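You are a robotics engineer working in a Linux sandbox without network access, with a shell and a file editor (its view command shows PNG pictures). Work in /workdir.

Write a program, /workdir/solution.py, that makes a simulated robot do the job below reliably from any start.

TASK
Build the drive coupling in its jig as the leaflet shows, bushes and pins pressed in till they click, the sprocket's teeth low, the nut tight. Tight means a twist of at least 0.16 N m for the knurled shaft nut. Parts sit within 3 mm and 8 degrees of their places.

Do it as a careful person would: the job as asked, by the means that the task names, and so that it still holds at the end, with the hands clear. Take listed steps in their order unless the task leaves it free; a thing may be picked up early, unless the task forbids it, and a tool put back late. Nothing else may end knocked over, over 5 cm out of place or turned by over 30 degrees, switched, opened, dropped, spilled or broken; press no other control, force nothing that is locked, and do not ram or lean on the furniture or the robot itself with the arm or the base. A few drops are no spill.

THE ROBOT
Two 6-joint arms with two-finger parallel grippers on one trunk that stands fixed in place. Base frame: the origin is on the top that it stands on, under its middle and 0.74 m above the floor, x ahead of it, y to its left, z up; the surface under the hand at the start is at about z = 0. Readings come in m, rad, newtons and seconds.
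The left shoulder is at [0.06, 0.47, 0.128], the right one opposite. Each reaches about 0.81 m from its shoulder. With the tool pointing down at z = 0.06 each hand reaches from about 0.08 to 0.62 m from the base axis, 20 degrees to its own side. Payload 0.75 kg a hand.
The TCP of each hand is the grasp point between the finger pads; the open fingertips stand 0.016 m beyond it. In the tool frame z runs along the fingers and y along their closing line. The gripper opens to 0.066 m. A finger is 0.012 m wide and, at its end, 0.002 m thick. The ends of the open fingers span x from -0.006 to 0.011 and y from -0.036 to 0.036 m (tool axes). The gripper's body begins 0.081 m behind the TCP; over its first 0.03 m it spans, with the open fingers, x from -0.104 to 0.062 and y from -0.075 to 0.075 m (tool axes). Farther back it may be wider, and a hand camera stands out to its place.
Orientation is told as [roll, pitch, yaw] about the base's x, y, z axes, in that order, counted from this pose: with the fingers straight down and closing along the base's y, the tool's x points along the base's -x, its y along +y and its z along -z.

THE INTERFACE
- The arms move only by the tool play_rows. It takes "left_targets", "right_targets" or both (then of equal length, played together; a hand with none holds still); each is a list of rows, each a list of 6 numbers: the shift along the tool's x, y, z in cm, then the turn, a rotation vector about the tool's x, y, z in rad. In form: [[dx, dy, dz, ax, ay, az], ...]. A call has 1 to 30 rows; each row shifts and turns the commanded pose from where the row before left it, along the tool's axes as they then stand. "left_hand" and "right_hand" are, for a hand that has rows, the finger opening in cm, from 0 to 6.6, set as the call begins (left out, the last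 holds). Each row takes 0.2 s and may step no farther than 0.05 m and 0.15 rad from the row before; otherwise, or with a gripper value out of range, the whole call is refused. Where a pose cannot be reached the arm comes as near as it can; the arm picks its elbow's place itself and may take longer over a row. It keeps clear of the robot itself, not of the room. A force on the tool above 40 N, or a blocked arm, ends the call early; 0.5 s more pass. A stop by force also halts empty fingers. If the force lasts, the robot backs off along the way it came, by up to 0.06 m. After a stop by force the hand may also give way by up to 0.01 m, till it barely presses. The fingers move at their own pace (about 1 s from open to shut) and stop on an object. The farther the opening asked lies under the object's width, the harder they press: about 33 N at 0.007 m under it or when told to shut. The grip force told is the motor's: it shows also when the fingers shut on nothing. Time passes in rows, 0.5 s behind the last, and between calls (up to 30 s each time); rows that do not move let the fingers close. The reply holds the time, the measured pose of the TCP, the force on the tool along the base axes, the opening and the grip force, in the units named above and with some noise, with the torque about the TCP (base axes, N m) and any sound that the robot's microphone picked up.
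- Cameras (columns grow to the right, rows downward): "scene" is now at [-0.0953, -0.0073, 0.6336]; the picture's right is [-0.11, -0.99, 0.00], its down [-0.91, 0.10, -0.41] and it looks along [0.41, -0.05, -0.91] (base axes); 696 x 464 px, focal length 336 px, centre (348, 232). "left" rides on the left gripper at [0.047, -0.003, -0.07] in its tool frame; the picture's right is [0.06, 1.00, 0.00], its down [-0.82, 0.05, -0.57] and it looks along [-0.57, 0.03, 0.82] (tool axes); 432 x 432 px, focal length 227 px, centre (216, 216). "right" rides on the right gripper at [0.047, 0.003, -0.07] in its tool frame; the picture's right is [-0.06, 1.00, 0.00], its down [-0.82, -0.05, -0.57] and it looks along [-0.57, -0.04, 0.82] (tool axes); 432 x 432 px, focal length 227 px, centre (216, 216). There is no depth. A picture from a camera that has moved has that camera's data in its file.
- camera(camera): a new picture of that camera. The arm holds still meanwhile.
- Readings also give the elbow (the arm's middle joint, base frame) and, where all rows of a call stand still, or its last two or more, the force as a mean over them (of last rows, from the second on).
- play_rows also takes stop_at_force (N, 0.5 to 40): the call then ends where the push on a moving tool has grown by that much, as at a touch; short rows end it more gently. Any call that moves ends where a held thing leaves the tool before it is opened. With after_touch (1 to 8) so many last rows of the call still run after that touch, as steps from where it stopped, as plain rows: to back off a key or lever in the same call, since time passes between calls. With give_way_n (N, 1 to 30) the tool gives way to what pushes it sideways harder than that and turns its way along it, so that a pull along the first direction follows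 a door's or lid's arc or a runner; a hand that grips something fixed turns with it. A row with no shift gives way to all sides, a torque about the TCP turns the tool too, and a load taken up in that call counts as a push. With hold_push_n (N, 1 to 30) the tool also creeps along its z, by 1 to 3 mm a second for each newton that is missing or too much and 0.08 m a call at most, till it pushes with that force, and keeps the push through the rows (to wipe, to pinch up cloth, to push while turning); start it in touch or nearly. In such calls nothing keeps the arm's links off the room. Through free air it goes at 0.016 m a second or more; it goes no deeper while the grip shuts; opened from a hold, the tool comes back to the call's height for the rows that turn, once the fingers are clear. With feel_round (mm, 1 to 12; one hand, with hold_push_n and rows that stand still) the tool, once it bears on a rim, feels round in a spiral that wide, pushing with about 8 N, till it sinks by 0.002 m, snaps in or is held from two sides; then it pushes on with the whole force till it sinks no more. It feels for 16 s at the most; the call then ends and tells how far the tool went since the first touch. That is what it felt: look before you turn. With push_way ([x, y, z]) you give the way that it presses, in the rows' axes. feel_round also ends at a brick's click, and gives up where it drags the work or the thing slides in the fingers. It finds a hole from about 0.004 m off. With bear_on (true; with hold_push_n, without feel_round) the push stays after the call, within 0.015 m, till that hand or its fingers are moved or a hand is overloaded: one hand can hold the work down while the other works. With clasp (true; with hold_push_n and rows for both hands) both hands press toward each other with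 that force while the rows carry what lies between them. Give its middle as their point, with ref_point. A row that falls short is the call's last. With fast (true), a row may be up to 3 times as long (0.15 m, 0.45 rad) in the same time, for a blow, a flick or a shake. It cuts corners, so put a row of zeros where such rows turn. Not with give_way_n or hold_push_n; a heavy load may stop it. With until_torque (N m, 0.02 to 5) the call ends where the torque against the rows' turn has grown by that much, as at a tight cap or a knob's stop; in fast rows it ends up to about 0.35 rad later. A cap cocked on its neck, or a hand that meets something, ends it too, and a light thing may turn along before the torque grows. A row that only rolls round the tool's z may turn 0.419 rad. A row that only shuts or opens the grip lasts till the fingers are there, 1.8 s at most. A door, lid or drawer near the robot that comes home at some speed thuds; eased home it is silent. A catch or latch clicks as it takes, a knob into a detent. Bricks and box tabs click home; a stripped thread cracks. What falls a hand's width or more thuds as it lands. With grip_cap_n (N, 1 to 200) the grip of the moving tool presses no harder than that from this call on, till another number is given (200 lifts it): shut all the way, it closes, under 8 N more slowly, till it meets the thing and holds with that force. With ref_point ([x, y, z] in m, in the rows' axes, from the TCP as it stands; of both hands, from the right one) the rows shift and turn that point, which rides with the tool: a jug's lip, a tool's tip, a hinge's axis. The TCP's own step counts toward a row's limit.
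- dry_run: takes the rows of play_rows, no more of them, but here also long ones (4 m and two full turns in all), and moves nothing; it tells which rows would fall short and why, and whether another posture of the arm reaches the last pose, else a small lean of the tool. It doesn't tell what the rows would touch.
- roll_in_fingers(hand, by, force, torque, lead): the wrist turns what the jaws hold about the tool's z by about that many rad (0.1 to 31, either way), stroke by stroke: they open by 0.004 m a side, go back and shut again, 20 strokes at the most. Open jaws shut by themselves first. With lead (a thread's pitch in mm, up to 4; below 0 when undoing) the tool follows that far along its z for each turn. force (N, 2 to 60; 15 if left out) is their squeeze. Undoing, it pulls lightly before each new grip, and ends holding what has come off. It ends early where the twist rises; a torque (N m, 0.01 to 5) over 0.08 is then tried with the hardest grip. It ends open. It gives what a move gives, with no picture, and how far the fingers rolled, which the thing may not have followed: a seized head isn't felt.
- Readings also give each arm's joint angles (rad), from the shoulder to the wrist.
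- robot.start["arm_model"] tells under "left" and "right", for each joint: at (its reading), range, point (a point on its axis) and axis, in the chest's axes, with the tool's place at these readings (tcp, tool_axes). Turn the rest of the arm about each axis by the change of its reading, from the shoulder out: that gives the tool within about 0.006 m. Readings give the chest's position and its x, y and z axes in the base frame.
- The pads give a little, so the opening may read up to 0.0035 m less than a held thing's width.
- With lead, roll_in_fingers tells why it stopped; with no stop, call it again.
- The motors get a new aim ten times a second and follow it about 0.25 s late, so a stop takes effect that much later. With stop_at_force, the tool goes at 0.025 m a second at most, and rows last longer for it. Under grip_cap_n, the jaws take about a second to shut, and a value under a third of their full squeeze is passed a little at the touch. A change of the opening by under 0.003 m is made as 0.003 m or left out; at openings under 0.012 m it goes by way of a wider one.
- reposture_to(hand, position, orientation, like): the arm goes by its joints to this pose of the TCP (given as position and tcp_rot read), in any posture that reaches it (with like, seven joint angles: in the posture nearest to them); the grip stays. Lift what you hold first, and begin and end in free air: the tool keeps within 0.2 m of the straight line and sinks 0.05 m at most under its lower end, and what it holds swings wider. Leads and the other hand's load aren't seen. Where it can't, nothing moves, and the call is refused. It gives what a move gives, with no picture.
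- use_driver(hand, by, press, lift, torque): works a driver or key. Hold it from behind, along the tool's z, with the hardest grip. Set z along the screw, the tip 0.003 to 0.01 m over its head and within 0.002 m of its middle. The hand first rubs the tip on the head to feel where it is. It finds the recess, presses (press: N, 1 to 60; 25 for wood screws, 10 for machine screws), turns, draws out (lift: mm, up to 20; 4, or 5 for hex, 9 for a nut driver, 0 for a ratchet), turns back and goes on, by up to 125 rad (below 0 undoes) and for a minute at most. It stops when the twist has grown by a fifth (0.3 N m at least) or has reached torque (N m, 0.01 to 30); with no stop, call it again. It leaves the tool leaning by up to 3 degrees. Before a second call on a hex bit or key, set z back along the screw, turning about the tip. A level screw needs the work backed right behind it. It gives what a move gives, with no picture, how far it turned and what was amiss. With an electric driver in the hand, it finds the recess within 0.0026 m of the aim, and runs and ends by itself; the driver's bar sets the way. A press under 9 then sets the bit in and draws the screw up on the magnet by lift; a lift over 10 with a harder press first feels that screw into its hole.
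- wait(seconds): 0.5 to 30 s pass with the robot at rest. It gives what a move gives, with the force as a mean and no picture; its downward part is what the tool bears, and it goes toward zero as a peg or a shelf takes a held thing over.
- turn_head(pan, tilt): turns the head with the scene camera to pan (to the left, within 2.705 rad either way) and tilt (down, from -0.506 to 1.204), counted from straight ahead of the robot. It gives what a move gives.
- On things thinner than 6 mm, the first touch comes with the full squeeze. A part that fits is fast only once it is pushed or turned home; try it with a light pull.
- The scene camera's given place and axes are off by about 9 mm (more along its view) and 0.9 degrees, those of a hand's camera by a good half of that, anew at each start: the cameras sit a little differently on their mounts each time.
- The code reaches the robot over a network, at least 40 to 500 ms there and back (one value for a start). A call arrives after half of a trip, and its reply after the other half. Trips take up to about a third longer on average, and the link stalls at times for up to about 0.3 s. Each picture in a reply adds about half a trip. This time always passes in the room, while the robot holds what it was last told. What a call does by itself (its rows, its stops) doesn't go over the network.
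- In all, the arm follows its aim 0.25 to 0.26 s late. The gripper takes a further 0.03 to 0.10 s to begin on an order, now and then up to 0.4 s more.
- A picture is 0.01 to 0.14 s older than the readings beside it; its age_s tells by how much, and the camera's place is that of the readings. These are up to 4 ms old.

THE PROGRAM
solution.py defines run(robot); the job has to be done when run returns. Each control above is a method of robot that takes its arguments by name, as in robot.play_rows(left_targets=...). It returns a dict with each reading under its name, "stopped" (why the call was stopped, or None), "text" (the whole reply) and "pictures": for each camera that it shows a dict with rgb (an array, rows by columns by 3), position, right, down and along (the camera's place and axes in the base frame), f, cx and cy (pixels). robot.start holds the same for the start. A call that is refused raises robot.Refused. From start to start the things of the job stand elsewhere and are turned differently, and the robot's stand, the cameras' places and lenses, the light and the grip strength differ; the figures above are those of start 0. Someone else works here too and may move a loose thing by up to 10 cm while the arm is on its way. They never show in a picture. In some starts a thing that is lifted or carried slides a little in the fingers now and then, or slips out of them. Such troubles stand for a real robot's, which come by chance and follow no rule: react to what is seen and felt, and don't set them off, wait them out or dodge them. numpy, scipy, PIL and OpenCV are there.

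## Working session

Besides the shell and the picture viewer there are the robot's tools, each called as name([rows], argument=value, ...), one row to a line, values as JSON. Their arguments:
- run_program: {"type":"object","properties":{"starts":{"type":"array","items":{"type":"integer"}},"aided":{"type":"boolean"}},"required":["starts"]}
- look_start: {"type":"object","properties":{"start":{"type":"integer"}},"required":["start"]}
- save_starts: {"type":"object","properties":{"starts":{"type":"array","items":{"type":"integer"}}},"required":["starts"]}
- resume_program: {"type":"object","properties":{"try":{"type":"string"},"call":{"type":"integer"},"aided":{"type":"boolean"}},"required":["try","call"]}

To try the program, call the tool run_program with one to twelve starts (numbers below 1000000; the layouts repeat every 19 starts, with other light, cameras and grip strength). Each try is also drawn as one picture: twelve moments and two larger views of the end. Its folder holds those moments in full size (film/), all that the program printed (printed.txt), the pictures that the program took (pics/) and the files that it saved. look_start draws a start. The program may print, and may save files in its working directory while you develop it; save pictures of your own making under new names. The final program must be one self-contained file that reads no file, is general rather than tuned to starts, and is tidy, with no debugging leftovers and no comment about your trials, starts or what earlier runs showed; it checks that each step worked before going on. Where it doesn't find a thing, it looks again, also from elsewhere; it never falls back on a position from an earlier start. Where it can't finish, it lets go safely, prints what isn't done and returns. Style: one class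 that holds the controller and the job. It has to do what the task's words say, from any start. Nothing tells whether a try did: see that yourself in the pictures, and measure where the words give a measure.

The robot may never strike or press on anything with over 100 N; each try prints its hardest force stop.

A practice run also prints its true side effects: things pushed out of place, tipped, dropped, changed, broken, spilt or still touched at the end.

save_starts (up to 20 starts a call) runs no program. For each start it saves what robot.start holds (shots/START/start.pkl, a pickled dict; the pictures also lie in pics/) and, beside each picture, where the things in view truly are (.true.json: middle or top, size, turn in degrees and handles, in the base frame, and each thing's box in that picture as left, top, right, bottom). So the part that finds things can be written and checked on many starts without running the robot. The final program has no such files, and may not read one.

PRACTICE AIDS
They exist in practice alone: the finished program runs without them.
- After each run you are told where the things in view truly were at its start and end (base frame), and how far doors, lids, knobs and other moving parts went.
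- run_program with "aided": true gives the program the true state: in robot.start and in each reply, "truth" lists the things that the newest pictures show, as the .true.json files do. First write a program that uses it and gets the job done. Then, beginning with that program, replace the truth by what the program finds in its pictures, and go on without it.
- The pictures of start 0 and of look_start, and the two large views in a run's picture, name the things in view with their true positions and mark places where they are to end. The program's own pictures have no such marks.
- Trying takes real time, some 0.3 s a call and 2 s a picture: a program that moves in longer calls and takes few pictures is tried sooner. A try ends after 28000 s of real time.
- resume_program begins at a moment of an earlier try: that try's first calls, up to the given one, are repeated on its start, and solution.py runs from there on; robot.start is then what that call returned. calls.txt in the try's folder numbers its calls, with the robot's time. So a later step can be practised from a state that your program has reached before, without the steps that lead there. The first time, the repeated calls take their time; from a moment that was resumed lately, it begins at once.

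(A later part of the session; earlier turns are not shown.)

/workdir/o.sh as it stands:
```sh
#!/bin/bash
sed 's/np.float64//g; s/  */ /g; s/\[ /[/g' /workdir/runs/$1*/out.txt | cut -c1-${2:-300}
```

run_program(starts=[0])

```text
start 0: the program ran to its end; ended at 659 s after 370 calls; force stops 0; side effects: dc pin1 is still touched; picture: runs/016_start0/film.png
truly, at the start (base frame, m): bronze thrust ring middle [0.465, 0.053, 0.005], turned -46.0 degrees; upper coupling hub middle [0.386, 0.205, 0.039], turned 179.0 degrees; ball bearing middle [0.175, 0.0, 0.006], turned 164.0 degrees; brass distance collar middle [0.106, -0.12, 0.007], turned -110.0 degrees; chain sprocket middle [0.265, -0.163, 0.008], turned 26.0 degrees; rubber bush middle [0.196, 0.239, 0.012], turned 93.0 degrees; drive pin middle [0.249, -0.271, 0.007], turned -180.0 degrees; rubber bush middle [0.211, 0.342, 0.012], turned 84.0 degrees; drive pin middle [0.401, -0.081, 0.007], turned 104.0 degrees; rubber bush middle [0.262, 0.311, 0.012], turned 134.0 degrees; drive pin middle [0.4, 0.062, 0.007], turned 35.0 degrees; rubber bush middle [0.201, 0.142, 0.012], turned 103.0 degrees; drive pin middle [0.315, -0.294, 0.007], turned -137.0 degrees; knurled shaft nut middle [0.309, -0.442, 0.008], turned -56.0 degrees; pin block middle [0.39, -0.24, 0.015], turned -90.0 degrees; lower coupling hub middle [0.31, 0.0, 0.043], turned -90.0 degrees
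truly, at the end (base frame, m): bronze thrust ring middle [0.31, 0.0, 0.063], turned 83.0 degrees; upper coupling hub middle [0.302, 0.002, 0.112], turned -177.0 degrees; ball bearing middle [0.175, 0.0, 0.006], turned 164.0 degrees; brass distance collar middle [0.106, -0.12, 0.007], turned -110.0 degrees; chain sprocket middle [0.265, -0.163, 0.008], turned 26.0 degrees; rubber bush middle [0.283, 0.026, 0.054], turned 88.0 degrees; drive pin middle [0.249, -0.271, 0.007], turned -180.0 degrees; rubber bush middle [0.339, -0.028, 0.063], turned -100.0 degrees; drive pin middle [0.399, -0.079, 0.049], turned 95.0 degrees; rubber bush middle [0.336, 0.028, 0.054], turned 38.0 degrees; drive pin middle [0.4, 0.062, 0.007], turned 35.0 degrees; rubber bush middle [0.285, -0.028, 0.056], turned 29.0 degrees; drive pin middle [0.283, -0.027, 0.073], turned -126.0 degrees; knurled shaft nut middle [0.309, -0.442, 0.008], turned -56.0 degrees; lower coupling hub middle [0.311, 0.0, 0.043], turned -88.0 degrees; pin block middle [0.39, -0.24, 0.015], turned -90.0 degrees
```

```bash
cd /workdir; ./o.sh 016 300 | grep -v "^sight\|^mount\|^==\|measure\| grip"  | tail -n +10 | sed 's/ w 0.*//' | head -125
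```

```text
 [18 play_rows] None left joints allow a turn about the tool's z of: [2.618, -3.316]
 [19 play_rows] None left joints allow a turn about the tool's z of: [0.349, -5.585]
 [21 play_rows] None left joints allow a turn about the tool's z of: [2.269, -3.665]
 [23 play_rows] None left joints allow a turn about the tool's z of: [2.967, -2.967]
 [25 play_rows] None right joints allow a turn about the tool's z of: [1.92, -4.189]
 [27 play_rows] None right joints allow a turn about the tool's z of: [3.84, -2.094]
 [28 play_rows] None right joints allow a turn about the tool's z of: [4.538, -1.571]
 [30 play_rows] None right joints allow a turn about the tool's z of: [2.793, -3.142]
 [31 play_rows] None right joints allow a turn about the tool's z of: [1.396, -4.538]
 [33 play_rows] None right joints allow a turn about the tool's z of: [3.316, -2.618]
 [34 play_rows] None right joints allow a turn about the tool's z of: [5.585, -0.524]
 [35 play_rows] None right joints allow a turn about the tool's z of: [5.585, -0.349]
 [37 play_rows] None right joints allow a turn about the tool's z of: [3.665, -2.443]
 [39 play_rows] None right joints allow a turn about the tool's z of: [2.967, -2.967]
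## ring left cost 2.7 lean 0 [0.47 0.05] ov 0.86 None cpu 0.3
 [41 play_rows] None left joints allow a turn about the tool's z of: [1.047, -4.887]
 [42 play_rows] None left joints allow a turn about the tool's z of: [0.349, -5.585]
 [44 play_rows] None left joints allow a turn about the tool's z of: [0.349, -5.585]
 [46 play_rows] None left joints allow a turn about the tool's z of: [0.349, -5.585]
 [47 play_rows] None left joints allow a turn about the tool's z of: [0.349, -5.585]
 [48 play_rows] None left joints allow a turn about the tool's z of: [0.349, -5.585]
 [49 play_rows] None left joints allow a turn about the tool's z of: [0.349, -5.585]
 [50 play_rows] None left joints allow a turn about the tool's z of: [0.349, -5.585]
 [51 play_rows] None left joints allow a turn about the tool's z of: [0.349, -5.585]
 [52 play_rows] None left joints allow a turn about the tool's z of: [0.349, -5.585]
 [53 play_rows] None left joints allow a turn about the tool's z of: [0.349, -5.585]
 [54 play_rows] None left joints allow a turn about the tool's z of: [0.349, -5.585]
 [55 play_rows] None left joints allow a turn about the tool's z of: [0.349, -5.585]
 [56 play_rows] None left joints allow a turn about the tool's z of: [0.349, -5.585]
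 check_held 57 q 0.82 [0.1 0.3 0.1 0.5 -1.3 -0.1]
 [58 play_rows] None left joints allow a turn about the tool's z of: [2.967, -2.967]
 check_held 59 q 0.79 [0.3 -0.3 -0.6 -0.4 1.8 -0.1]
 sight_hub 59 q 0.89 [0.3 0.2 -0.5 -0. -0.2 -0.1]
 [60 play_rows] None left joints allow a turn about the tool's z of: [2.967, -2.967]
 slide 60 foot [0.3 1.1 18.2 0. 0.2] F [7.4, -16.8, 0.1]
 [61 play_rows] None left joints allow a turn about the tool's z of: [2.967, -2.967]
 [62 play_rows] None left joints allow a turn about the tool's z of: [2.967, -2.967]
 settle 62 foot [-0.5 -0.3 18.3 -0.1 0.5] F [3.4, -6.9, -2.4]
 [63 play_rows] None left joints allow a turn about the tool's z of: [2.967, -2.967]
 slide 63 foot [-2.9 0.6 16.1 0.5 1.1] F [-1.9, 2.2, 1.5]
 [64 play_rows] None left joints allow a turn about the tool's z of: [2.967, -2.967] the left tool went since the first touch: [0.0, 0.0003, -0.005]
 push 64 foot [-3.3 0.9 7.8 0.7 1.7] F [-7.0, 12.8, 12.1]
 [65 play_rows] None left joints allow a turn about the tool's z of: [2.967, -2.967]
 push 65 foot [-3.3 1. 7.8 0.7 1.5] F [-4.2, 8.1, 9.0]
 [68 play_rows] None left joints allow a turn about the tool's z of: [2.967, -2.967]
 [69 play_rows] None left joints allow a turn about the tool's z of: [2.967, -2.967]
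 sight_hub 70 q 0.64 [0.3 0.4 -0.7 0.3 -0.1 0.9]
 [71 play_rows] None left joints allow a turn about the tool's z of: [2.967, -2.967]
## bush left cost 0.0 lean 0 [0.2 0.24] ov 0.90 None cpu 1.2
 [73 play_rows] None left joints allow a turn about the tool's z of: [2.967, -2.967]
 [75 play_rows] None left joints allow a turn about the tool's z of: [2.967, -3.142]
 [77 play_rows] None left joints allow a turn about the tool's z of: [2.967, -2.967]
 [78 play_rows] None left joints allow a turn about the tool's z of: [2.967, -2.967]
 [79 play_rows] None left joints allow a turn about the tool's z of: [2.967, -3.142]
 check_held 80 q 0.62 [-1.1 -0.1 1.4 0. -0.3 0. ]
 [81 play_rows] None left joints allow a turn about the tool's z of: [2.967, -2.967]
 check_held 82 q 0.49 [0.1 0.1 0.4 -0. 0.4 -0.1]
 sight_hub 82 q 0.79 [0.3 0.8 -0.2 0. -0. 1.1]
 [83 play_rows] None left joints allow a turn about the tool's z of: [2.967, -2.967]
 slide 83 foot [-0.9 0. 18. 0.1 -0.2] F [2.0, -1.3, 3.3]
 [84 play_rows] None left joints allow a turn about the tool's z of: [2.967, -2.967]
 [85 play_rows] None left joints allow a turn about the tool's z of: [2.967, -2.967]
 [86 play_rows] None left joints allow a turn about the tool's z of: [2.967, -2.967]
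 [87 play_rows] None left joints allow a turn about the tool's z of: [2.967, -2.967]
 [88 play_rows] None left joints allow a turn about the tool's z of: [2.967, -2.967]
 [89 play_rows] None left joints allow a turn about the tool's z of: [2.967, -2.967]
 settle 89 foot [-0.4 0.9 19. -0.1 0.2] F [0.7, -2.7, -2.4]
 [90 play_rows] None left joints allow a turn about the tool's z of: [2.967, -2.967]
 slide 90 foot [1.3 -2.8 12.8 -0.9 -0.4] F [0.8, -1.2, 3.9]
 [91 play_rows] None left joints allow a turn about the tool's z of: [2.967, -2.967]
 slide 91 foot [-0. -0.2 2.9 -0.1 -0.2] F [-1.4, 5.0, 5.2]
 [92 play_rows] None left joints allow a turn about the tool's z of: [2.967, -2.967]
 push 92 foot [1.1 -2.3 -1.6 -0.8 -0.6] F [3.4, -5.8, 15.4]
 [95 play_rows] None left joints allow a turn about the tool's z of: [2.967, -2.967]
 [96 play_rows] None left joints allow a turn about the tool's z of: [2.967, -2.967]
 sight_hub 97 q 0.57 [-0.1 0.7 -0.1 0.2 0. 1. ]
 [98 play_rows] None left joints allow a turn about the tool's z of: [2.967, -2.967]
 [99 play_rows] None left joints allow a turn about the tool's z of: [2.967, -2.967]
 [100 play_rows] None left joints allow a turn about the tool's z of: [2.967, -2.967]
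 [101 play_rows] None left joints allow a turn about the tool's z of: [2.967, -2.967]
 [102 play_rows] None left joints allow a turn about the tool's z of: [2.967, -2.967]
 [103 play_rows] None left joints allow a turn about the tool's z of: [2.967, -2.967]
 [104 play_rows] None left joints allow a turn about the tool's z of: [2.967, -2.967]
 [105 play_rows] None left joints allow a turn about the tool's z of: [2.967, -2.967]
 [106 play_rows] None left joints allow a turn about the tool's z of: [2.967, -2.967]
 [107 play_rows] None left joints allow a turn about the tool's z of: [2.967, -2.967]
 [108 play_rows] None left joints allow a turn about the tool's z of: [2.967, -2.967]
 [109 play_rows] None left joints allow a turn about the tool's z of: [2.967, -2.967] heard: snap
 pressed False [3.06 -5.29 -0.01] [-3.9, 3.6, 28.6]
 [111 play_rows] None left joints allow a turn about the tool's z of: [2.967, -2.967]
 [112 play_rows] None left joints allow a turn about the tool's z of: [2.967, -2.967]
 sight_hub 113 q 0.66 [0.5 0.1 -0.4 0.1 -0.2 1.1]
 [114 play_rows] None left joints allow a turn about the tool's z of: [2.967, -2.967]
## bush left cost 0.0 lean 0 [0.2 0.14] ov 0.86 None cpu 1.0
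 [116 play_rows] None left joints allow a turn about the tool's z of: [3.142, -2.967]
 [118 play_rows] None left joints allow a turn about the tool's z of: [2.967, -2.967]
 [120 play_rows] None left joints allow a turn about the tool's z of: [2.967, -2.967]
 [121 play_rows] None left joints allow a turn about the tool's z of: [2.967, -2.967]
 [122 play_rows] None left joints allow a turn about the tool's z of: [3.142, -2.967]
 [123 play_rows] None left joints allow a turn about the tool's z of: [3.142, -2.967]
 [124 play_rows] None left joints allow a turn about the tool's z of: [2.967, -2.967]
 check_held 125 q 0.59 [-1. -0. 1.5 -0. -0.5 0. ]
 [126 play_rows] None left joints allow a turn about the tool's z of: [1.745, -4.189]
 check_held 127 q 0.56 [0.2 -0.2 -0.3 -0. 0.4 0.2]
 sight_hub 127 q 0.61 [0.4 0. -0.9 -0.3 -0.6 1.2]
 [128 play_rows] None left joints allow a turn about the tool's z of: [1.745, -4.189]
 slide 128 foot [0.7 0.3 23.8 -0.2 -0.4] F [1.4, -3.1, 4.3]
 [129 play_rows] None left joints allow a turn about the tool's z of: [1.745, -4.189]
 [130 play_rows] None left joints allow a turn about the tool's z of: [1.745, -4.189]
 [131 play_rows] None left joints allow a turn about the tool's z of: [1.745, -4.189]
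 [132 play_rows] None left joints allow a turn about the tool's z of: [1.745, -4.189]
 [133 play_rows] None left joints allow a turn about the tool's z of: [1.745, -4.189]
 [134 play_rows] None left joints allow a turn about the tool's z of: [1.745, -4.189]
 settle 134 foot [-0.6 0. 17.6 -0.1 0.1] F [-2.1, 5.7, -1.2]
 [135 play_rows] None left joints allow a turn about the tool's z of: [1.745, -4.189]
 slide 135 foot [1.1 -1.6 12.5 0.1 -0.3] F [1.4, -3.9, 7.3]
 [136 play_rows] None left joints allow a turn about the tool's z of: [1.745, -4.189]
 slide 136 foot [0.7 -2.9 2.1 0.1 -0.3] F [0.6, -4.5, 8.4]
 [137 play_rows] None left joints allow a turn about the tool's z of: [1.745, -4.189]
 push 137 foot [0.6 -1.4 -1.3 0.1 -0.3] F [1.5, -6.7, 15.6]
 [140 play_rows] None left joints allow a turn about the tool's z of: [1.745, -4.189]
 [141 play_rows] None left joints allow a turn about the tool's z of: [1.745, -4.189]
 sight_hub 142 q 0.6 [0.2 -0.2 -1. -0.2 -0.1 1.1]
 [143 play_rows] None left joints allow a turn about the tool's z of: [2.967, -2.967]
 [144 play_rows] None left joints allow a turn about the tool's z of: [2.967, -2.967]
```

```bash
cd /workdir; ls; ls src tmp | head -80; wc -l src/*.py; cat mk.sh o.sh
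```

```text
mk.sh
o.sh
pics
runs
shots
solution.py
src
start0
tmp
src:
a_head.py
b_parts.py
c_vision.py
d_arm.py
e_find.py
f_room.py
g_job.py
h_pick.py
i_fit.py

tmp:
a.png
b.png
base.py
base2.py
bundle.py
cal0.pkl
cal1.pkl
cal2.pkl
dev.py
ed.py
fake.py
grid.py
kin.py
ld.py
m0.png
m12.png
m18.png
m6.png
mont.py
ob.pkl
sv.py
t1.py
t10.py
t11.py
t12.py
t2.py
t3.py
t4.py
t5.py
t6.py
t7.py
t8.py
t9.py
u1.py
u2.py
u3.py
u4.py
u5.py
u6.py
vis.py
x1.py
x2.py
x3.py
x4.py
   93 src/a_head.py
   85 src/b_parts.py
  227 src/c_vision.py
   67 src/d_arm.py
   87 src/e_find.py
   84 src/f_room.py
  354 src/g_job.py
  138 src/h_pick.py
  117 src/i_fit.py
 1252 total
#!/bin/bash
cd /workdir; python3 - "$@" <<'PY'
import sys,glob
parts=[open(f).read().strip('\n') for f in sorted(glob.glob('src/*.py'))]
out=parts[0]
for p in parts[1:]: out+=('\n\n' if p.startswith('    ') else '\n\n\n')+p
out+='\n'
if len(sys.argv)>1: out+=open('tmp/dev.py').read()+open(sys.argv[1]).read()
compile(out,'solution.py','exec'); open('solution.py','w').write(out)
PY
#!/bin/bash
sed 's/np.float64//g; s/  */ /g; s/\[ /[/g' /workdir/runs/$1*/out.txt | cut -c1-${2:-300}
```

```bash
cd /workdir; cat src/a_head.py src/b_parts.py src/c_vision.py
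```

```text
"""Build the drive coupling in its jig, in the leaflet's order.

The arms' joint errors and the hand cameras' mounts are calibrated on the lower hub and on
the fingers. Every part is then found, measured and checked by fitting its outline to pictures.
Poses are 4x4 matrices; lengths are in metres and angles in radians unless noted.
"""
from collections import namedtuple
from functools import lru_cache
from types import SimpleNamespace

import cv2
import numpy as np
from scipy.ndimage import distance_transform_edt, map_coordinates
from scipy.optimize import least_squares
from scipy.spatial.transform import Rotation

MM = 1e-3
DEG = np.pi / 180
UP = np.array([0.0, 0.0, 1.0])
HANDS = ("left", "right")


# ---------------------------------------------------------------- poses

def pose(position=(0, 0, 0), rotation=None):
    matrix = np.eye(4)
    matrix[:3, 3] = position
    if rotation is not None:
        matrix[:3, :3] = rotation
    return matrix


def shift(x=0.0, y=0.0, z=0.0):
    return pose((x, y, z))


def turn_y(angle):
    c, s = np.cos(angle), np.sin(angle)
    return np.array([[c, 0, s, 0], [0, 1, 0, 0], [-s, 0, c, 0], [0, 0, 0, 1.0]])


def turn_z(angle):
    c, s = np.cos(angle), np.sin(angle)
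    return np.array([[c, -s, 0, 0], [s, c, 0, 0], [0, 0, 1, 0], [0, 0, 0, 1.0]])


def inverse(matrix):
    return pose(-matrix[:3, :3].T @ matrix[:3, 3], matrix[:3, :3].T)


def carry(matrix, points):
    return np.asarray(points) @ matrix[:3, :3].T + matrix[:3, 3]


def from_twist(twist):
    return pose(twist[:3], cv2.Rodrigues(np.array(twist[3:], float))[0])


def to_twist(matrix):
    return np.r_[matrix[:3, 3], Rotation.from_matrix(matrix[:3, :3]).as_rotvec()]


def adjoint(matrix):
    """The matrix that takes a twist from a frame to its parent."""
    rotation = matrix[:3, :3]
    return np.block([[rotation, np.cross(matrix[:3, 3], rotation.T).T], [np.zeros((3, 3)), rotation]])


def heading(vector):
    return float(np.arctan2(vector[1], vector[0]))


def wrap(angle, period=2 * np.pi):
    return (angle + period / 2) % period - period / 2


def flat_gap(a, b):
    """Horizontal distance between two poses."""
    return float(np.hypot(*(a[:2, 3] - b[:2, 3])))


def lean(a, b):
    """Angle between the z axes of two poses."""
    return float(np.arccos(np.clip(a[:3, 2] @ b[:3, 2], -1, 1)))


def swing(a, b):
    """The least rotation that takes direction a to direction b."""
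    axis = np.cross(a, b)
    size = np.linalg.norm(axis)
    return from_twist(np.r_[0, 0, 0, axis * np.arctan2(size, np.dot(a, b)) / max(size, 1e-12)])


# ---------------------------------------------------------------- parts

# A shape is a set of upright cylinders, plus circles drawn on their faces and straight edges.
# A cylinder's `edges` name those that show in a picture: t(op), b(ottom), s(ides).
Solid = namedtuple("Solid", "radius bottom top edges x y")
Circle = namedtuple("Circle", "radius z x y facing")
Shape = namedtuple("Shape", "solids circles lines", defaults=((), ()))


def solid(radius, bottom, top, edges="tbs", at=(0, 0)):
    return Solid(radius * MM, bottom * MM, top * MM, edges, at[0] * MM, at[1] * MM)


def circle(radius, z, at=(0, 0), facing=1):
    return Circle(radius * MM, z * MM, at[0] * MM, at[1] * MM, facing)


def bore(radius, top):
    return circle(radius, top), circle(radius, 0, facing=-1)


def raised(shape, z, at=(0, 0)):
    """The shape moved by so many millimetres."""
    dx, dy, dz = at[0] * MM, at[1] * MM, z * MM
    return Shape(
        tuple(s._replace(bottom=s.bottom + dz, top=s.top + dz, x=s.x + dx, y=s.y + dy) for s in shape.solids),
        tuple(c._replace(z=c.z + dz, x=c.x + dx, y=c.y + dy) for c in shape.circles))


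def height(shape):
    return max(s.top for s in shape.solids)


def radius(shape):
    return max(s.radius for s in shape.solids)


HOLES = [(38 * np.cos(a), 38 * np.sin(a)) for a in np.pi / 4 + np.arange(4) * np.pi / 2]
HUB_FACE = 59 * MM

# The lower hub's origin is on its face; every other part's is under its foot.
SHAPES = {
    "lower hub": Shape((solid(54.9, -18, 0, "t"), solid(14.7, 0, 14.8, "t")),
                       tuple(circle(10.1, 0, at) for at in HOLES)),
    "upper hub": Shape((solid(54.9, 0, 12.2, "t"), solid(19, 12.2, 26.1), solid(8, 26.1, 65.3, "ts"),
                        solid(4.6, 65.3, 78.3, "ts")), tuple(circle(5.35, 12.2, at) for at in HOLES)),
    "ring": Shape((solid(21.9, 0, 9),), bore(15.8, 9)),
    "bush": Shape((solid(9.7, 0, 16.5), solid(12.1, 16.5, 24.5)), bore(5.7, 24.5)),
    "pin": Shape((solid(4.4, 0, 34), solid(8.2, 34, 46.7))),
    "bearing": Shape((solid(17.4, 0, 11),), bore(8.5, 11) + bore(11.3, 11) + bore(15.5, 11)),
    "collar": Shape((solid(12.45, 0, 13.8),), bore(8.45, 13.8)),
    "sprocket": Shape((solid(23.3, 0, 5.2, ""), solid(15.2, 5.2, 16)), bore(8.65, 16)),
    "nut": Shape((solid(10, 0, 5), solid(14.3, 5, 16)), bore(5.55, 16)),
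}
LOOSE = tuple(kind for kind in SHAPES if kind != "lower hub")
JIG = Shape((solid(60, -59, -49), solid(55, -18, 0), solid(15, 0, 15))
            + tuple(solid(18, -59, -49, at=(x, y)) for x in (-46, -23, 0, 23, 46) for y in (-58, -35, 35, 58)))


# How each part can rest on the bench: its pose over the spot under its middle. A part that
# lies points its top along x.
def standing(kind, inverted=False):
    return shift(z=height(SHAPES[kind])) @ turn_y(np.pi) if inverted else np.eye(4)


def lying(kind, slope, middle):
    return shift(z=middle * MM) @ turn_y(np.pi / 2 - slope * DEG) @ shift(z=-height(SHAPES[kind]) / 2)


STANCES = {kind: {"upright": standing(kind)} for kind in LOOSE}
STANCES["pin"] = {"lying": lying("pin", 6, 7.3)}

# Corners of a finger's silhouette, from its outer edge round the tip to its inner edge; y
# counts from the pad.
FINGER = np.array([[13.3, 15.5, -15], [7.6, 0.28, 16], [-2.27, -0.08, 14.9], [-15.3, 3.6, -20]]) * MM


def finger_corners(opening):
    return [(FINGER + [0, opening / 2, 0]) * [1, side, 1] for side in (1, -1)]


def finger_shape(opening):
    return Shape((), lines=tuple((c[i], c[i + 1]) for c in finger_corners(opening) for i in range(3)))


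# ---------------------------------------------------------------- pictures

BENCH_RGB = np.array([92.0, 112.0, 134.0], np.float32)
Fit = namedtuple("Fit", "pose quality covariance")


def told_pose(picture):
    left, _, right = np.linalg.svd(np.array([picture["right"], picture["down"], picture["along"]]).T)
    return pose(picture["position"], left @ right)


def make_view(picture, camera_pose):
    """A picture with its camera's pose, its gradients and a mask of what is hidden in it."""
    rgb = np.asarray(picture["rgb"], np.float32)
    smooth = cv2.GaussianBlur((rgb / 255) ** 0.8, (0, 0), 0.7)
    return SimpleNamespace(
        rgb=rgb, pose=camera_pose, f=picture["f"], centre=np.array([picture["cx"], picture["cy"]]) - 0.5,
        gx=cv2.Sobel(smooth, cv2.CV_32F, 1, 0) / 8, gy=cv2.Sobel(smooth, cv2.CV_32F, 0, 1) / 8,
        hidden=np.zeros(rgb.shape[:2], bool))


def project(view, points):
    local = carry(inverse(view.pose), points)
    return view.centre + view.f * local[..., :2] / np.maximum(local[..., 2:], 5 * MM)


def rays(view, pixels):
    pixels = np.asarray(pixels, float)
    return np.concatenate([(pixels - view.centre) / view.f, np.ones_like(pixels[..., :1])], -1) @ view.pose[:3, :3].T


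def on_level(view, pixels, z):
    """Where the pixels' rays meet the level z."""
    ray = rays(view, pixels)
    return view.pose[:3, 3] + ray * (z - view.pose[2, 3]) / np.minimum(ray[..., 2:], -1e-3)


def in_sight(view, pixels):
    rows, columns = view.hidden.shape
    u, v = np.round(pixels).astype(int).T
    seen = (u > 2) & (v > 2) & (u < columns - 3) & (v < rows - 3)
    seen[seen] = ~view.hidden[v[seen], u[seen]]
    return seen


def sample(image, pixels):
    pixels = np.asarray(pixels, np.float32)
    return cv2.remap(image, pixels[..., 0], pixels[..., 1], cv2.INTER_LINEAR, borderMode=cv2.BORDER_CONSTANT)


def paint(view, polygons, grow=0):
    canvas = np.zeros(view.hidden.shape, np.uint8)
    for polygon in polygons:
        outward = polygon - polygon.mean(0)
        inset = polygon - 0.5 * outward / (np.linalg.norm(outward, axis=1, keepdims=True) + 1e-9)
        corners = np.round(np.clip(inset, -3000, 3000) * 8).astype(np.int32)
        cv2.fillConvexPoly(canvas, cv2.convexHull(corners), 1, shift=3)
    if grow:
        canvas = cv2.dilate(canvas, np.ones((2 * grow + 1,) * 2, np.uint8))
    return canvas > 0


def silhouette(view, shape, place, grow=0):
    angles = np.arange(24) * np.pi / 12
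    polygons = []
    for s in shape.solids:
        rim = np.c_[s.x + s.radius * np.cos(angles), s.y + s.radius * np.sin(angles)]
        points = carry(place, np.vstack([np.c_[rim, np.full(24, z)] for z in (s.bottom, s.top)]))
        points = points[carry(inverse(view.pose), points)[:, 2] > 5 * MM]
        if len(points) > 2:
            polygons.append(project(view, points))
    return paint(view, polygons, grow)


def finger_silhouette(view, tool, opening):
    polygons = []
    for corners in finger_corners(opening):
        outer, front, back, inner = project(view, carry(tool, corners))
        ends = [a + (b - a) * 900 / np.linalg.norm(b - a) for a, b in ((front, outer), (back, inner))]
        polygons.append(np.array([ends[0], front, back, ends[1]]))
    return paint(view, polygons, grow=2)


def unobscured(points, eye, solids):
    """Which of the points no cylinder hides from the eye."""
    sight, free, skin = eye - points, np.ones(len(points), bool), 0.2 * MM
    a = (sight[:, :2] ** 2).sum(1) + 1e-12
    rise = np.where(abs(sight[:, 2]) < 1e-9, 1e-9, sight[:, 2])
    for s in solids:
        offset = points[:, :2] - (s.x, s.y)
        b = (offset * sight[:, :2]).sum(1)
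        root = np.sqrt(np.maximum(b * b - a * ((offset ** 2).sum(1) - (s.radius - skin) ** 2), 0))
        low, high = (s.bottom + skin - points[:, 2]) / rise, (s.top - skin - points[:, 2]) / rise
        enter = np.maximum(np.maximum((-b - root) / a, np.minimum(low, high)), 0)
        leave = np.minimum((-b + root) / a, np.maximum(low, high))
        free &= leave <= enter
    return free


def outline(shape, eye, focal):
    """Points and tangents of the edges seen from the eye, all in the shape's frame."""
    density = focal / max(np.linalg.norm(eye), 0.05) / 2.5
    points, tangents = [np.zeros((0, 3))], [np.zeros((0, 3))]

    def add_circle(size, centre, near_side_only=False):
        count = int(np.clip(2 * np.pi * size * density, 16, 120))
        angles = np.arange(count) * 2 * np.pi / count
        outward = np.c_[np.cos(angles), np.sin(angles), 0 * angles]
        if near_side_only:
            outward = outward[outward @ (eye - centre) > size]
        points.append(centre + size * outward)
        tangents.append(np.cross(UP, outward))

    def add_line(start, end, count):
        points.append(start + np.linspace(0.06, 0.94, count)[:, None] * (end - start))
        tangents.append(np.tile((end - start) / np.linalg.norm(end - start), (count, 1)))

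    for s in shape.solids:
        if "t" in s.edges:
            add_circle(s.radius, np.array([s.x, s.y, s.top]), eye[2] < s.top)
        if "b" in s.edges:
            add_circle(s.radius, np.array([s.x, s.y, s.bottom]), eye[2] > s.bottom)
        toward = eye[:2] - (s.x, s.y)
        distance = np.hypot(*toward)
        if "s" in s.edges and distance > 1.2 * s.radius:
            count = int(max(2, (s.top - s.bottom) * density * distance / np.linalg.norm(eye)))
            for side in (1, -1):
                angle = heading(toward) + side * np.arccos(s.radius / distance)
                foot = np.array([s.x + s.radius * np.cos(angle), s.y + s.radius * np.sin(angle), s.bottom])
                add_line(foot, foot + (s.top - s.bottom) * UP, count)
    for c in shape.circles:
        if (eye[2] - c.z) * c.facing > 0:
            add_circle(c.radius, np.array([c.x, c.y, c.z]))
    for start, end in shape.lines:
        add_line(start, end, int(np.linalg.norm(end - start) / MM))
    points, tangents = np.vstack(points), np.vstack(tangents)
    free = unobscured(points, eye, shape.solids)
    return points[free], tangents[free]


def visible_edges(view, shape, place):
    """The outline's points that the picture shows, with their pixels and normals."""
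    points, tangents = outline(shape, (inverse(place) @ view.pose)[:3, 3], view.f)
    pixels = project(view, carry(place, points))
    along = project(view, carry(place, points + 0.1 * MM * tangents)) - pixels
    normals = along[:, ::-1] * [1, -1] / (np.linalg.norm(along, axis=1, keepdims=True) + 1e-12)
    seen = in_sight(view, pixels)
    return points[seen], pixels[seen], normals[seen]


def edge_strength(view, pixels, normals):
    """The colour gradient across and along each edge, at a row of pixels for each."""
    gx, gy = sample(view.gx, pixels), sample(view.gy, pixels)
    nx, ny = normals[:, None, :1], normals[:, None, 1:]
    return np.linalg.norm(gx * nx + gy * ny, axis=2), np.linalg.norm(gx * ny - gy * nx, axis=2)


def slide_outline(view, shape, place, reach):
    """Slide the outline up to `reach` pixels over the picture; give its best score and the pose there."""
    points, pixels, normals = visible_edges(view, shape, place)
    if len(points) < 12:
        return 0.0, place
    steps = np.arange(-reach, reach + 0.1, 1.5)
    offsets = np.stack(np.meshgrid(steps, steps), -1).reshape(-1, 2)
    stride = 1 + len(points) // 120
    across, along = edge_strength(view, pixels[::stride, None] + offsets, normals[::stride])
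    scores = (np.maximum(across - along, 0) / (across + 0.03)).mean(0)
    middle, eye = pixels.mean(0), pose(view.pose[:3, 3])
    turn = swing(rays(view, middle), rays(view, middle + offsets[scores.argmax()]))
    return float(scores.max()), eye @ turn @ inverse(eye) @ place


def fit_outline(view, shape, place, doubt, prior=None, axes=None, spans=(5, 4, 3, 2, 2, 1.5, 1.5)):
    """Refine a pose on the picture's edges.

    `doubt` is the prior's spread along and about `axes` (its own if left out), in mm and degrees.
    """
    prior = place if prior is None else prior
    spread = np.multiply(doubt, [MM] * 3 + [DEG] * 3)
    pull = adjoint(np.eye(4) if axes is None else inverse(axes) @ prior) / spread[:, None]
    pull = pull.T @ pull
    for span in spans:
        points, pixels, normals = visible_edges(view, shape, place)
        if len(points) < 12:
            return Fit(place, 0.0, np.linalg.inv(pull))
        steps = np.arange(-span - 0.5, span + 0.6, 0.5)
        across, along = edge_strength(view, pixels[:, None] + steps[:, None] * normals[:, None], normals)
        inner = across[:, 1:-1]
        peaks = inner * (inner >= across[:, :-2]) * (inner > across[:, 2:]) * (inner > 1.5 * along[:, 1:-1])
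        index, best = np.arange(len(points)), (peaks * np.exp(-0.5 * (steps[1:-1] / span) ** 2)).argmax(1)
        before, peak, after = (across[index, best + k] for k in range(3))
        trust = (peaks.max(1) > 0) * peak ** 2 / (peak ** 2 + 0.012 ** 2)
        miss = steps[best + 1] + np.clip(0.25 * (before - after) / np.minimum(before - 2 * peak + after, -1e-9), -1, 1)
        relative = inverse(view.pose) @ place
        local = carry(relative, points)
        slope = np.c_[normals, -(normals * local[:, :2]).sum(1) / local[:, 2]] * (view.f / local[:, 2:])
        slope = slope @ relative[:3, :3]
        jacobian = np.c_[slope, np.cross(points, slope)]
        home, step = to_twist(inverse(place) @ prior), np.zeros(6)
        for _ in range(4):
            weight = trust / (1 + ((miss - jacobian @ step) / (0.3 * span)) ** 2)
            normal_matrix = jacobian.T @ (jacobian * weight[:, None]) + pull
            step = np.linalg.solve(normal_matrix, jacobian.T @ (weight * miss) + pull @ home)
        place = place @ from_twist(step)
    quality = float(np.mean(trust * (abs(miss - jacobian @ step) < 1)))
    return Fit(place, quality, np.linalg.inv(normal_matrix))


def classify_pixels(view):
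    """Masks of what stands out from the blue bench, and of its colours, evened for light and cast."""
    rgb = cv2.GaussianBlur(view.rgb, (0, 0), 0.6)
    rows, columns = view.hidden.shape
    spots = on_level(view, np.stack(np.meshgrid(np.arange(columns), np.arange(rows)), -1), 0.0)
    within = (spots[..., 0] > -0.2) & (spots[..., 0] < 0.75) & (abs(spots[..., 1]) < 0.7) & ~view.hidden
    tint = (rgb[..., 0] - rgb[..., 2]) / (rgb[..., 0] + rgb[..., 2] + 6)
    usual = np.percentile(tint[within], 25) if within.any() else 0.0
    bare = (within & (abs(tint - usual) < 0.06)).astype(np.float32)[..., None]
    size = int(np.clip(0.06 * view.f / view.pose[2, 3], 15, 60)) | 1
    total = np.dstack([rgb * bare, bare])
    total = cv2.blur(cv2.blur(total, (size, size)), (size, size)) + 0.01 * total.mean((0, 1)) + 1e-6
    red, green, blue = np.moveaxis(rgb * BENCH_RGB * total[..., 3:] / total[..., :3], -1, 0)
    warmth, light = (red - blue) / (red + blue + 6), (red + green + blue) / BENCH_RGB.sum()
    ruddy = (red - green) / (red + green + 6)
    thing = within & ((warmth > -0.085) | (light < 0.45) | (light > 1.4))
    return SimpleNamespace(thing=thing, bare=within & ~thing, spots=spots, warmth=warmth, light=light, ruddy=ruddy)
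```

```bash
cd /workdir; cat src/d_arm.py src/e_find.py src/f_room.py
```

```text
# ---------------------------------------------------------------- arms

# Joints: waist, shoulder, elbow, forearm roll, wrist pitch, wrist roll.
SHOULDERS = {"left": np.array([0.06, 0.47, 0.1279]), "right": np.array([0.06, -0.47, 0.1279])}
SENSES = {"left": np.array([-1, 1, 1, -1, 1, -1.0]), "right": np.ones(6)}
UPPER_ARM, FOREARM, WRIST, ELBOW_BEND = 0.30586, 0.3, 0.1997, 0.19595
LOWEST = np.array([-3.0, -1.75, 0.36, -2.95, 0.3, -2.95])
HIGHEST = np.array([3.0, 1.16, 3.0, 2.95, 2.12, 2.95])
DOWN = turn_y(np.pi)


def links(hand, joints):
    """The frames of the six joints and of the tool."""
    q = joints * SENSES[hand]
    waist = pose(SHOULDERS[hand]) @ turn_z(q[0])
    shoulder = waist @ turn_y(q[1] + ELBOW_BEND)
    elbow = shoulder @ shift(z=UPPER_ARM) @ turn_y(q[2] - ELBOW_BEND)
    forearm = elbow @ shift(z=FOREARM) @ turn_z(q[3])
    wrist = forearm @ turn_y(q[4])
    palm = wrist @ turn_z(q[5])
    return waist, shoulder, elbow, forearm, wrist, palm, palm @ shift(z=WRIST)


def forward(hand, joints):
    return links(hand, joints)[-1]


def backward(hand, tool):
    """The joints that give a tool pose; the elbow is straight if it is out of reach."""
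    wrist = tool[:3, 3] - WRIST * tool[:3, 2] - SHOULDERS[hand]
    bend = np.arccos(np.clip((wrist @ wrist - UPPER_ARM ** 2 - FOREARM ** 2) / (2 * UPPER_ARM * FOREARM), -1, 1))
    rise = np.arctan2(np.hypot(*wrist[:2]), wrist[2]) - np.arctan2(FOREARM * np.sin(bend),
                                                                   UPPER_ARM + FOREARM * np.cos(bend))
    rest = (turn_z(heading(wrist)) @ turn_y(rise + bend)).T[:3, :3] @ tool[:3, :3]
    return SENSES[hand] * [heading(wrist), rise - ELBOW_BEND, bend + ELBOW_BEND, heading(rest[:, 2]),
                           np.arccos(np.clip(rest[2, 2], -1, 1)), np.arctan2(rest[2, 1], -rest[2, 0])]


def leeway(joints):
    """How far the joints are inside their ranges."""
    return float(min((joints - LOWEST).min(), (HIGHEST - joints).min()))


def joint_axes(hand, frames):
    return np.array([f[:3, i] for f, i in zip(frames, (2, 1, 1, 2, 1, 2))]) * SENSES[hand][:, None]


def leverage(hand, joints):
    """Torque on each joint for a force and torque at the TCP."""
    frames = links(hand, joints)
    axes = joint_axes(hand, frames)
    return np.c_[np.cross(axes, [frames[-1][:3, 3] - f[:3, 3] for f in frames[:6]]), axes]


def weight_torques(hand, joints, load=0.0):
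    frames = links(hand, joints)
    axes, origins = joint_axes(hand, frames), np.array([f[:3, 3] for f in frames[:6]])
    torques = np.zeros(6)
    for link, mass, middle in ((1, 0.8, (0, 0, 0.2)), (2, 0.75, (0, 0, 0.17)), (5, 0.7, (-0.005, 0, 0.08)),
                               (5, load, (0, 0, WRIST))):
        arms = carry(frames[link], middle) - origins[:link + 1]
        torques[:link + 1] -= 9.81 * mass * (arms[:, 1] * axes[:link + 1, 0] - arms[:, 0] * axes[:link + 1, 1])
    return torques


def read_pose(reply, hand):
    return pose(reply[hand + "_position"], Rotation.from_euler("xyz", reply[hand + "_tcp_rot"]).as_matrix()) @ DOWN
# ---------------------------------------------------------------- finding parts

# Ranges of light, warmth and ruddiness that tell the parts' materials apart.
LOOKS = {
    "upper hub": ((0.9, 9), (-0.1, 0.09), (-1, 0.05)),
    "ring": ((0.55, 1.8), (0.15, 1), (0.07, 1)),
    "bush": ((0, 0.75), (-0.15, 0.1), (-1, 0.07)),
    "pin": ((0.85, 9), (-0.1, 0.07), (-1, 0.05)),
    "bearing": ((0.8, 2.5), (-0.04, 0.25), (0.06, 1)),
    "collar": ((0.55, 1.8), (0.08, 1), (0, 0.24)),
    "sprocket": ((0, 0.9), (-0.15, 0.1), (-1, 0.07)),
    "nut": ((0.85, 9), (-0.1, 0.07), (-1, 0.05)),
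}


def blobs(view, mask):
    """The mask's patches with their holes filled: each a crop of the view, its slices, its pixels and its area."""
    contours = cv2.findContours(mask.astype(np.uint8), cv2.RETR_EXTERNAL, cv2.CHAIN_APPROX_NONE)[0]
    for contour in contours:
        x, y, wide, tall = cv2.boundingRect(contour)
        pad = max(wide, tall) // 2
        x0, y0 = max(x - pad, 0), max(y - pad, 0)
        window = np.s_[y0:y + tall + pad, x0:x + wide + pad]
        crop = SimpleNamespace(pose=view.pose, f=view.f, centre=view.centre - (x0, y0), hidden=view.hidden[window])
        filled = cv2.drawContours(np.zeros(crop.hidden.shape, np.uint8), [contour - (x0, y0)], 0, 1, -1) > 0
        ray = rays(view, (x + wide / 2, y + tall / 2))
        area = filled.sum() * (view.pose[2, 3] / ray[2] / view.f) ** 2 / np.linalg.norm(ray)
        if filled.sum() > 25:
            yield crop, window, filled, area


def middle_of(mask):
    return np.argwhere(mask).mean(0)[::-1]


def match_silhouette(crop, filled, shape, rest):
    """Lay a resting shape over a patch; give their overlap and its pose."""
    level = carry(rest, (0, 0, height(shape) / 2))[2]
    lies = abs(rest[2, 2]) < 0.9

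    def moments(mask):
        spots = on_level(crop, np.argwhere(mask)[:, ::-1], level)[:, :2]
        return spots.mean(0), heading(np.linalg.eigh(np.cov(spots.T))[1][:, 1]) if lies else 0.0

    (middle, direction), matches = moments(filled), []
    for yaw in (direction, direction + np.pi) if lies else (0.0,):
        spot = middle
        for _ in range(4):
            place = shift(*spot) @ turn_z(yaw) @ rest
            drawn = silhouette(crop, shape, place) & ~crop.hidden
            matches.append(((drawn & filled).sum() / (drawn | filled).sum(), place))
            if drawn.sum() > 5:
                drawn_middle, drawn_direction = moments(drawn)
                spot, yaw = spot + middle - drawn_middle, yaw + wrap(direction - drawn_direction, np.pi)
    return max(matches, key=lambda match: match[0])


def find_parts(view, pixels):
    """The loose parts that a picture shows on the bench."""
    found = []
    closed = cv2.morphologyEx(pixels.thing.astype(np.uint8), cv2.MORPH_CLOSE, np.ones((3, 3), np.uint8))
    for crop, window, filled, area in blobs(view, closed):
        if not 150e-6 < area < 0.013:
            continue
        own = filled & pixels.thing[window]
        looks = [np.percentile(image[window][own], share)
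                 for image, share in ((pixels.light, 60), (pixels.warmth, 60), (pixels.ruddy, 90))]
        guesses = [(*match_silhouette(crop, filled, SHAPES[kind], rest), kind, stance)
                   for kind in LOOSE if all(low < look < high for look, (low, high) in zip(looks, LOOKS[kind]))
                   for stance, rest in STANCES[kind].items()]
        overlap, place, kind, stance = max(guesses, key=lambda guess: guess[0], default=(0, None, None, None))
        if overlap > 0.62:
            found.append(SimpleNamespace(kind=kind, stance=stance, pose=place, overlap=overlap))
    return found


def find_hub(view, pixels):
    """The lower hub: the bright disc whose edges fit it best."""
    shape, fits = SHAPES["lower hub"], []
    bright = (pixels.thing & (pixels.light > 1.1) & (abs(pixels.warmth) < 0.12)).astype(np.uint8)
    for _, window, filled, area in blobs(view, cv2.morphologyEx(bright, cv2.MORPH_OPEN, np.ones((5, 5), np.uint8))):
        if 0.004 < area < 0.02:
            spot = on_level(view, middle_of(filled) + (window[1].start, window[0].start), HUB_FACE)
            tries = [slide_outline(view, shape, pose(spot) @ turn_z(yaw), 9) for yaw in np.arange(-45, 45, 10) * DEG]
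            fits.append(fit_outline(view, shape, max(tries, key=lambda t: t[0])[1],
                                    (10, 10, 3, 0.5, 0.5, 10), spans=(3, 2, 2, 1.5)))
    return max(fits, key=lambda fit: fit.quality, default=None)
# ---------------------------------------------------------------- free room

# Obstacles are upright columns: x, y, radius, bottom, top.
ROBOT_COLUMNS = np.array(
    [(0, 0, 0.055, 0, 0.02), (0, 0, 0.04, 0, 0.12)]
    + [(-0.4 * z, 0, 0.04, z - 0.05, z + 0.05) for z in np.arange(0.1, 0.6, 0.07)]
    + [(x, y, size, 0, top) for y in (-0.47, 0.47)
       for x, size, top in ((0.06, 0.105, 0.012), (0.06, 0.075, 0.16), (-0.08, 0.075, 0.08))])
GRID_CORNER, GRID_STEP, GRID_SHAPE = np.array([-0.3, -0.75, 0.005]), 0.01, (115, 151, 33)
LEAFLET_LEAN = 0.48
PAD_TIP = np.array([2.6, 0, 16]) * MM


def columns(shape, place):
    rows = []
    for s in shape.solids:
        ends = carry(place, [(s.x, s.y, z) for z in (s.bottom, (s.bottom + s.top) / 2, s.top)])
        if abs(place[2, 2]) > 0.95:
            rows.append((*ends[1, :2], s.radius, ends[:, 2].min(), ends[:, 2].max()))
        else:
            rows += [(x, y, s.radius, z - s.radius, z + s.radius) for x, y, z in ends]
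    return np.array(rows)


@lru_cache
def gripper_points(opening):
    """Points on the gripper in the tool frame; the fourth value is the room that each needs."""
    points = []
    for back in (0, 8, 16, 26, 36, 50, 66, 82):
        points += [(x, side * (opening / MM / 2 + y), 16 - back, back / 16)
                   for x in (-3 - 0.3 * back, 2, 8 + 0.24 * back) for y in (0, min(2 + 0.42 * back, 24))
                   for side in (1, -1)]
    points += [(x, y, z, 8) for x in (-25, 0, 25) for y in range(-75, 76, 25) for z in (-83, -125)]
    points += [(x, y, z, 8) for x in (45, 68) for y in (-12, 12) for z in (-68, -100)]
    points += [(x, y, z, 8) for x in (-113, -82, -50) for y in (-35, 0, 35) for z in (-96, -152)]
    points += [(0, 0, z, 45) for z in (-160, -200)]
    return np.array(points) * MM


def shape_points(shape, place):
    angles = np.arange(12) * np.pi / 6
    points = [(s.radius * np.cos(a), s.radius * np.sin(a), z)
              for s in shape.solids for z in (s.bottom, s.top) for a in angles]
    return np.c_[carry(place, points), np.zeros(len(points))]


def column_gaps(points, obstacles):
    """Each point's distance from the nearest column."""
    x, y, size, bottom, top = obstacles.T
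    beside = np.hypot(points[:, :1] - x, points[:, 1:2] - y) - size
    beyond = np.maximum(points[:, 2:] - top, bottom - points[:, 2:])
    return np.where((beside > 0) & (beyond > 0), np.hypot(beside, beyond), np.maximum(beside, beyond)).min(1)


def clutter_field(view, pixels, known):
    """Distances to whatever else stands on the bench, taken as tall as the picture allows.

    Small things and the wooden block are low, and the pale leaflet leans away on its stand.
    """
    square = np.ones((3, 3), np.uint8)
    unknown = cv2.morphologyEx((~pixels.bare & ~known).astype(np.uint8), cv2.MORPH_OPEN, square) > 0
    low, leaflet = np.zeros_like(unknown), np.zeros_like(unknown)
    for _, window, filled, area in blobs(view, unknown):
        wooden = 0.1 < np.median(pixels.warmth[window][filled]) < 0.4
        low[window] |= filled & (area < 0.002 or (area < 0.02 and wooden))
    for _, window, filled, area in blobs(view, pixels.thing & (pixels.light > 1.15) & (abs(pixels.warmth) < 0.15)):
        leaflet[window] |= (cv2.dilate(cv2.fillConvexPoly(np.zeros(filled.shape, np.uint8), cv2.convexHull(
            np.argwhere(filled)[:, ::-1]), 1), square, iterations=4) > 0) & (area > 0.02)
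    cells = GRID_CORNER + GRID_STEP * np.moveaxis(np.indices(GRID_SHAPE, np.float32), 0, -1)
    u, v = np.moveaxis(np.round(project(view, cells)).astype(np.int32), -1, 0)
    u, v = np.clip(u, 0, unknown.shape[1] - 1), np.clip(v, 0, unknown.shape[0] - 1)
    taken = np.cumprod(unknown[v, u] & ~(low[v, u] & (cells[..., 2] > 0.03)), axis=2, dtype=bool)
    for level in range(1, GRID_SHAPE[2]):
        behind_foot = np.roll(taken[..., 0], round(LEAFLET_LEAN * level), axis=0)
        taken[..., level] &= behind_foot | ~leaflet[v[..., 0], u[..., 0]]
    for x, y, size, *_ in ROBOT_COLUMNS:
        taken[np.hypot(cells[:, :, 0, 0] - x, cells[:, :, 0, 1] - y) < size + 0.035] = False
    return (distance_transform_edt(~taken) - 0.5).astype(np.float32) * GRID_STEP


def clutter_gaps(points, field):
    cells = (points - GRID_CORNER) / GRID_STEP
    above = np.maximum(cells[:, 2] - GRID_SHAPE[2] + 1, 0) * GRID_STEP
    return map_coordinates(field, cells.T, order=1, mode="nearest") + above
```

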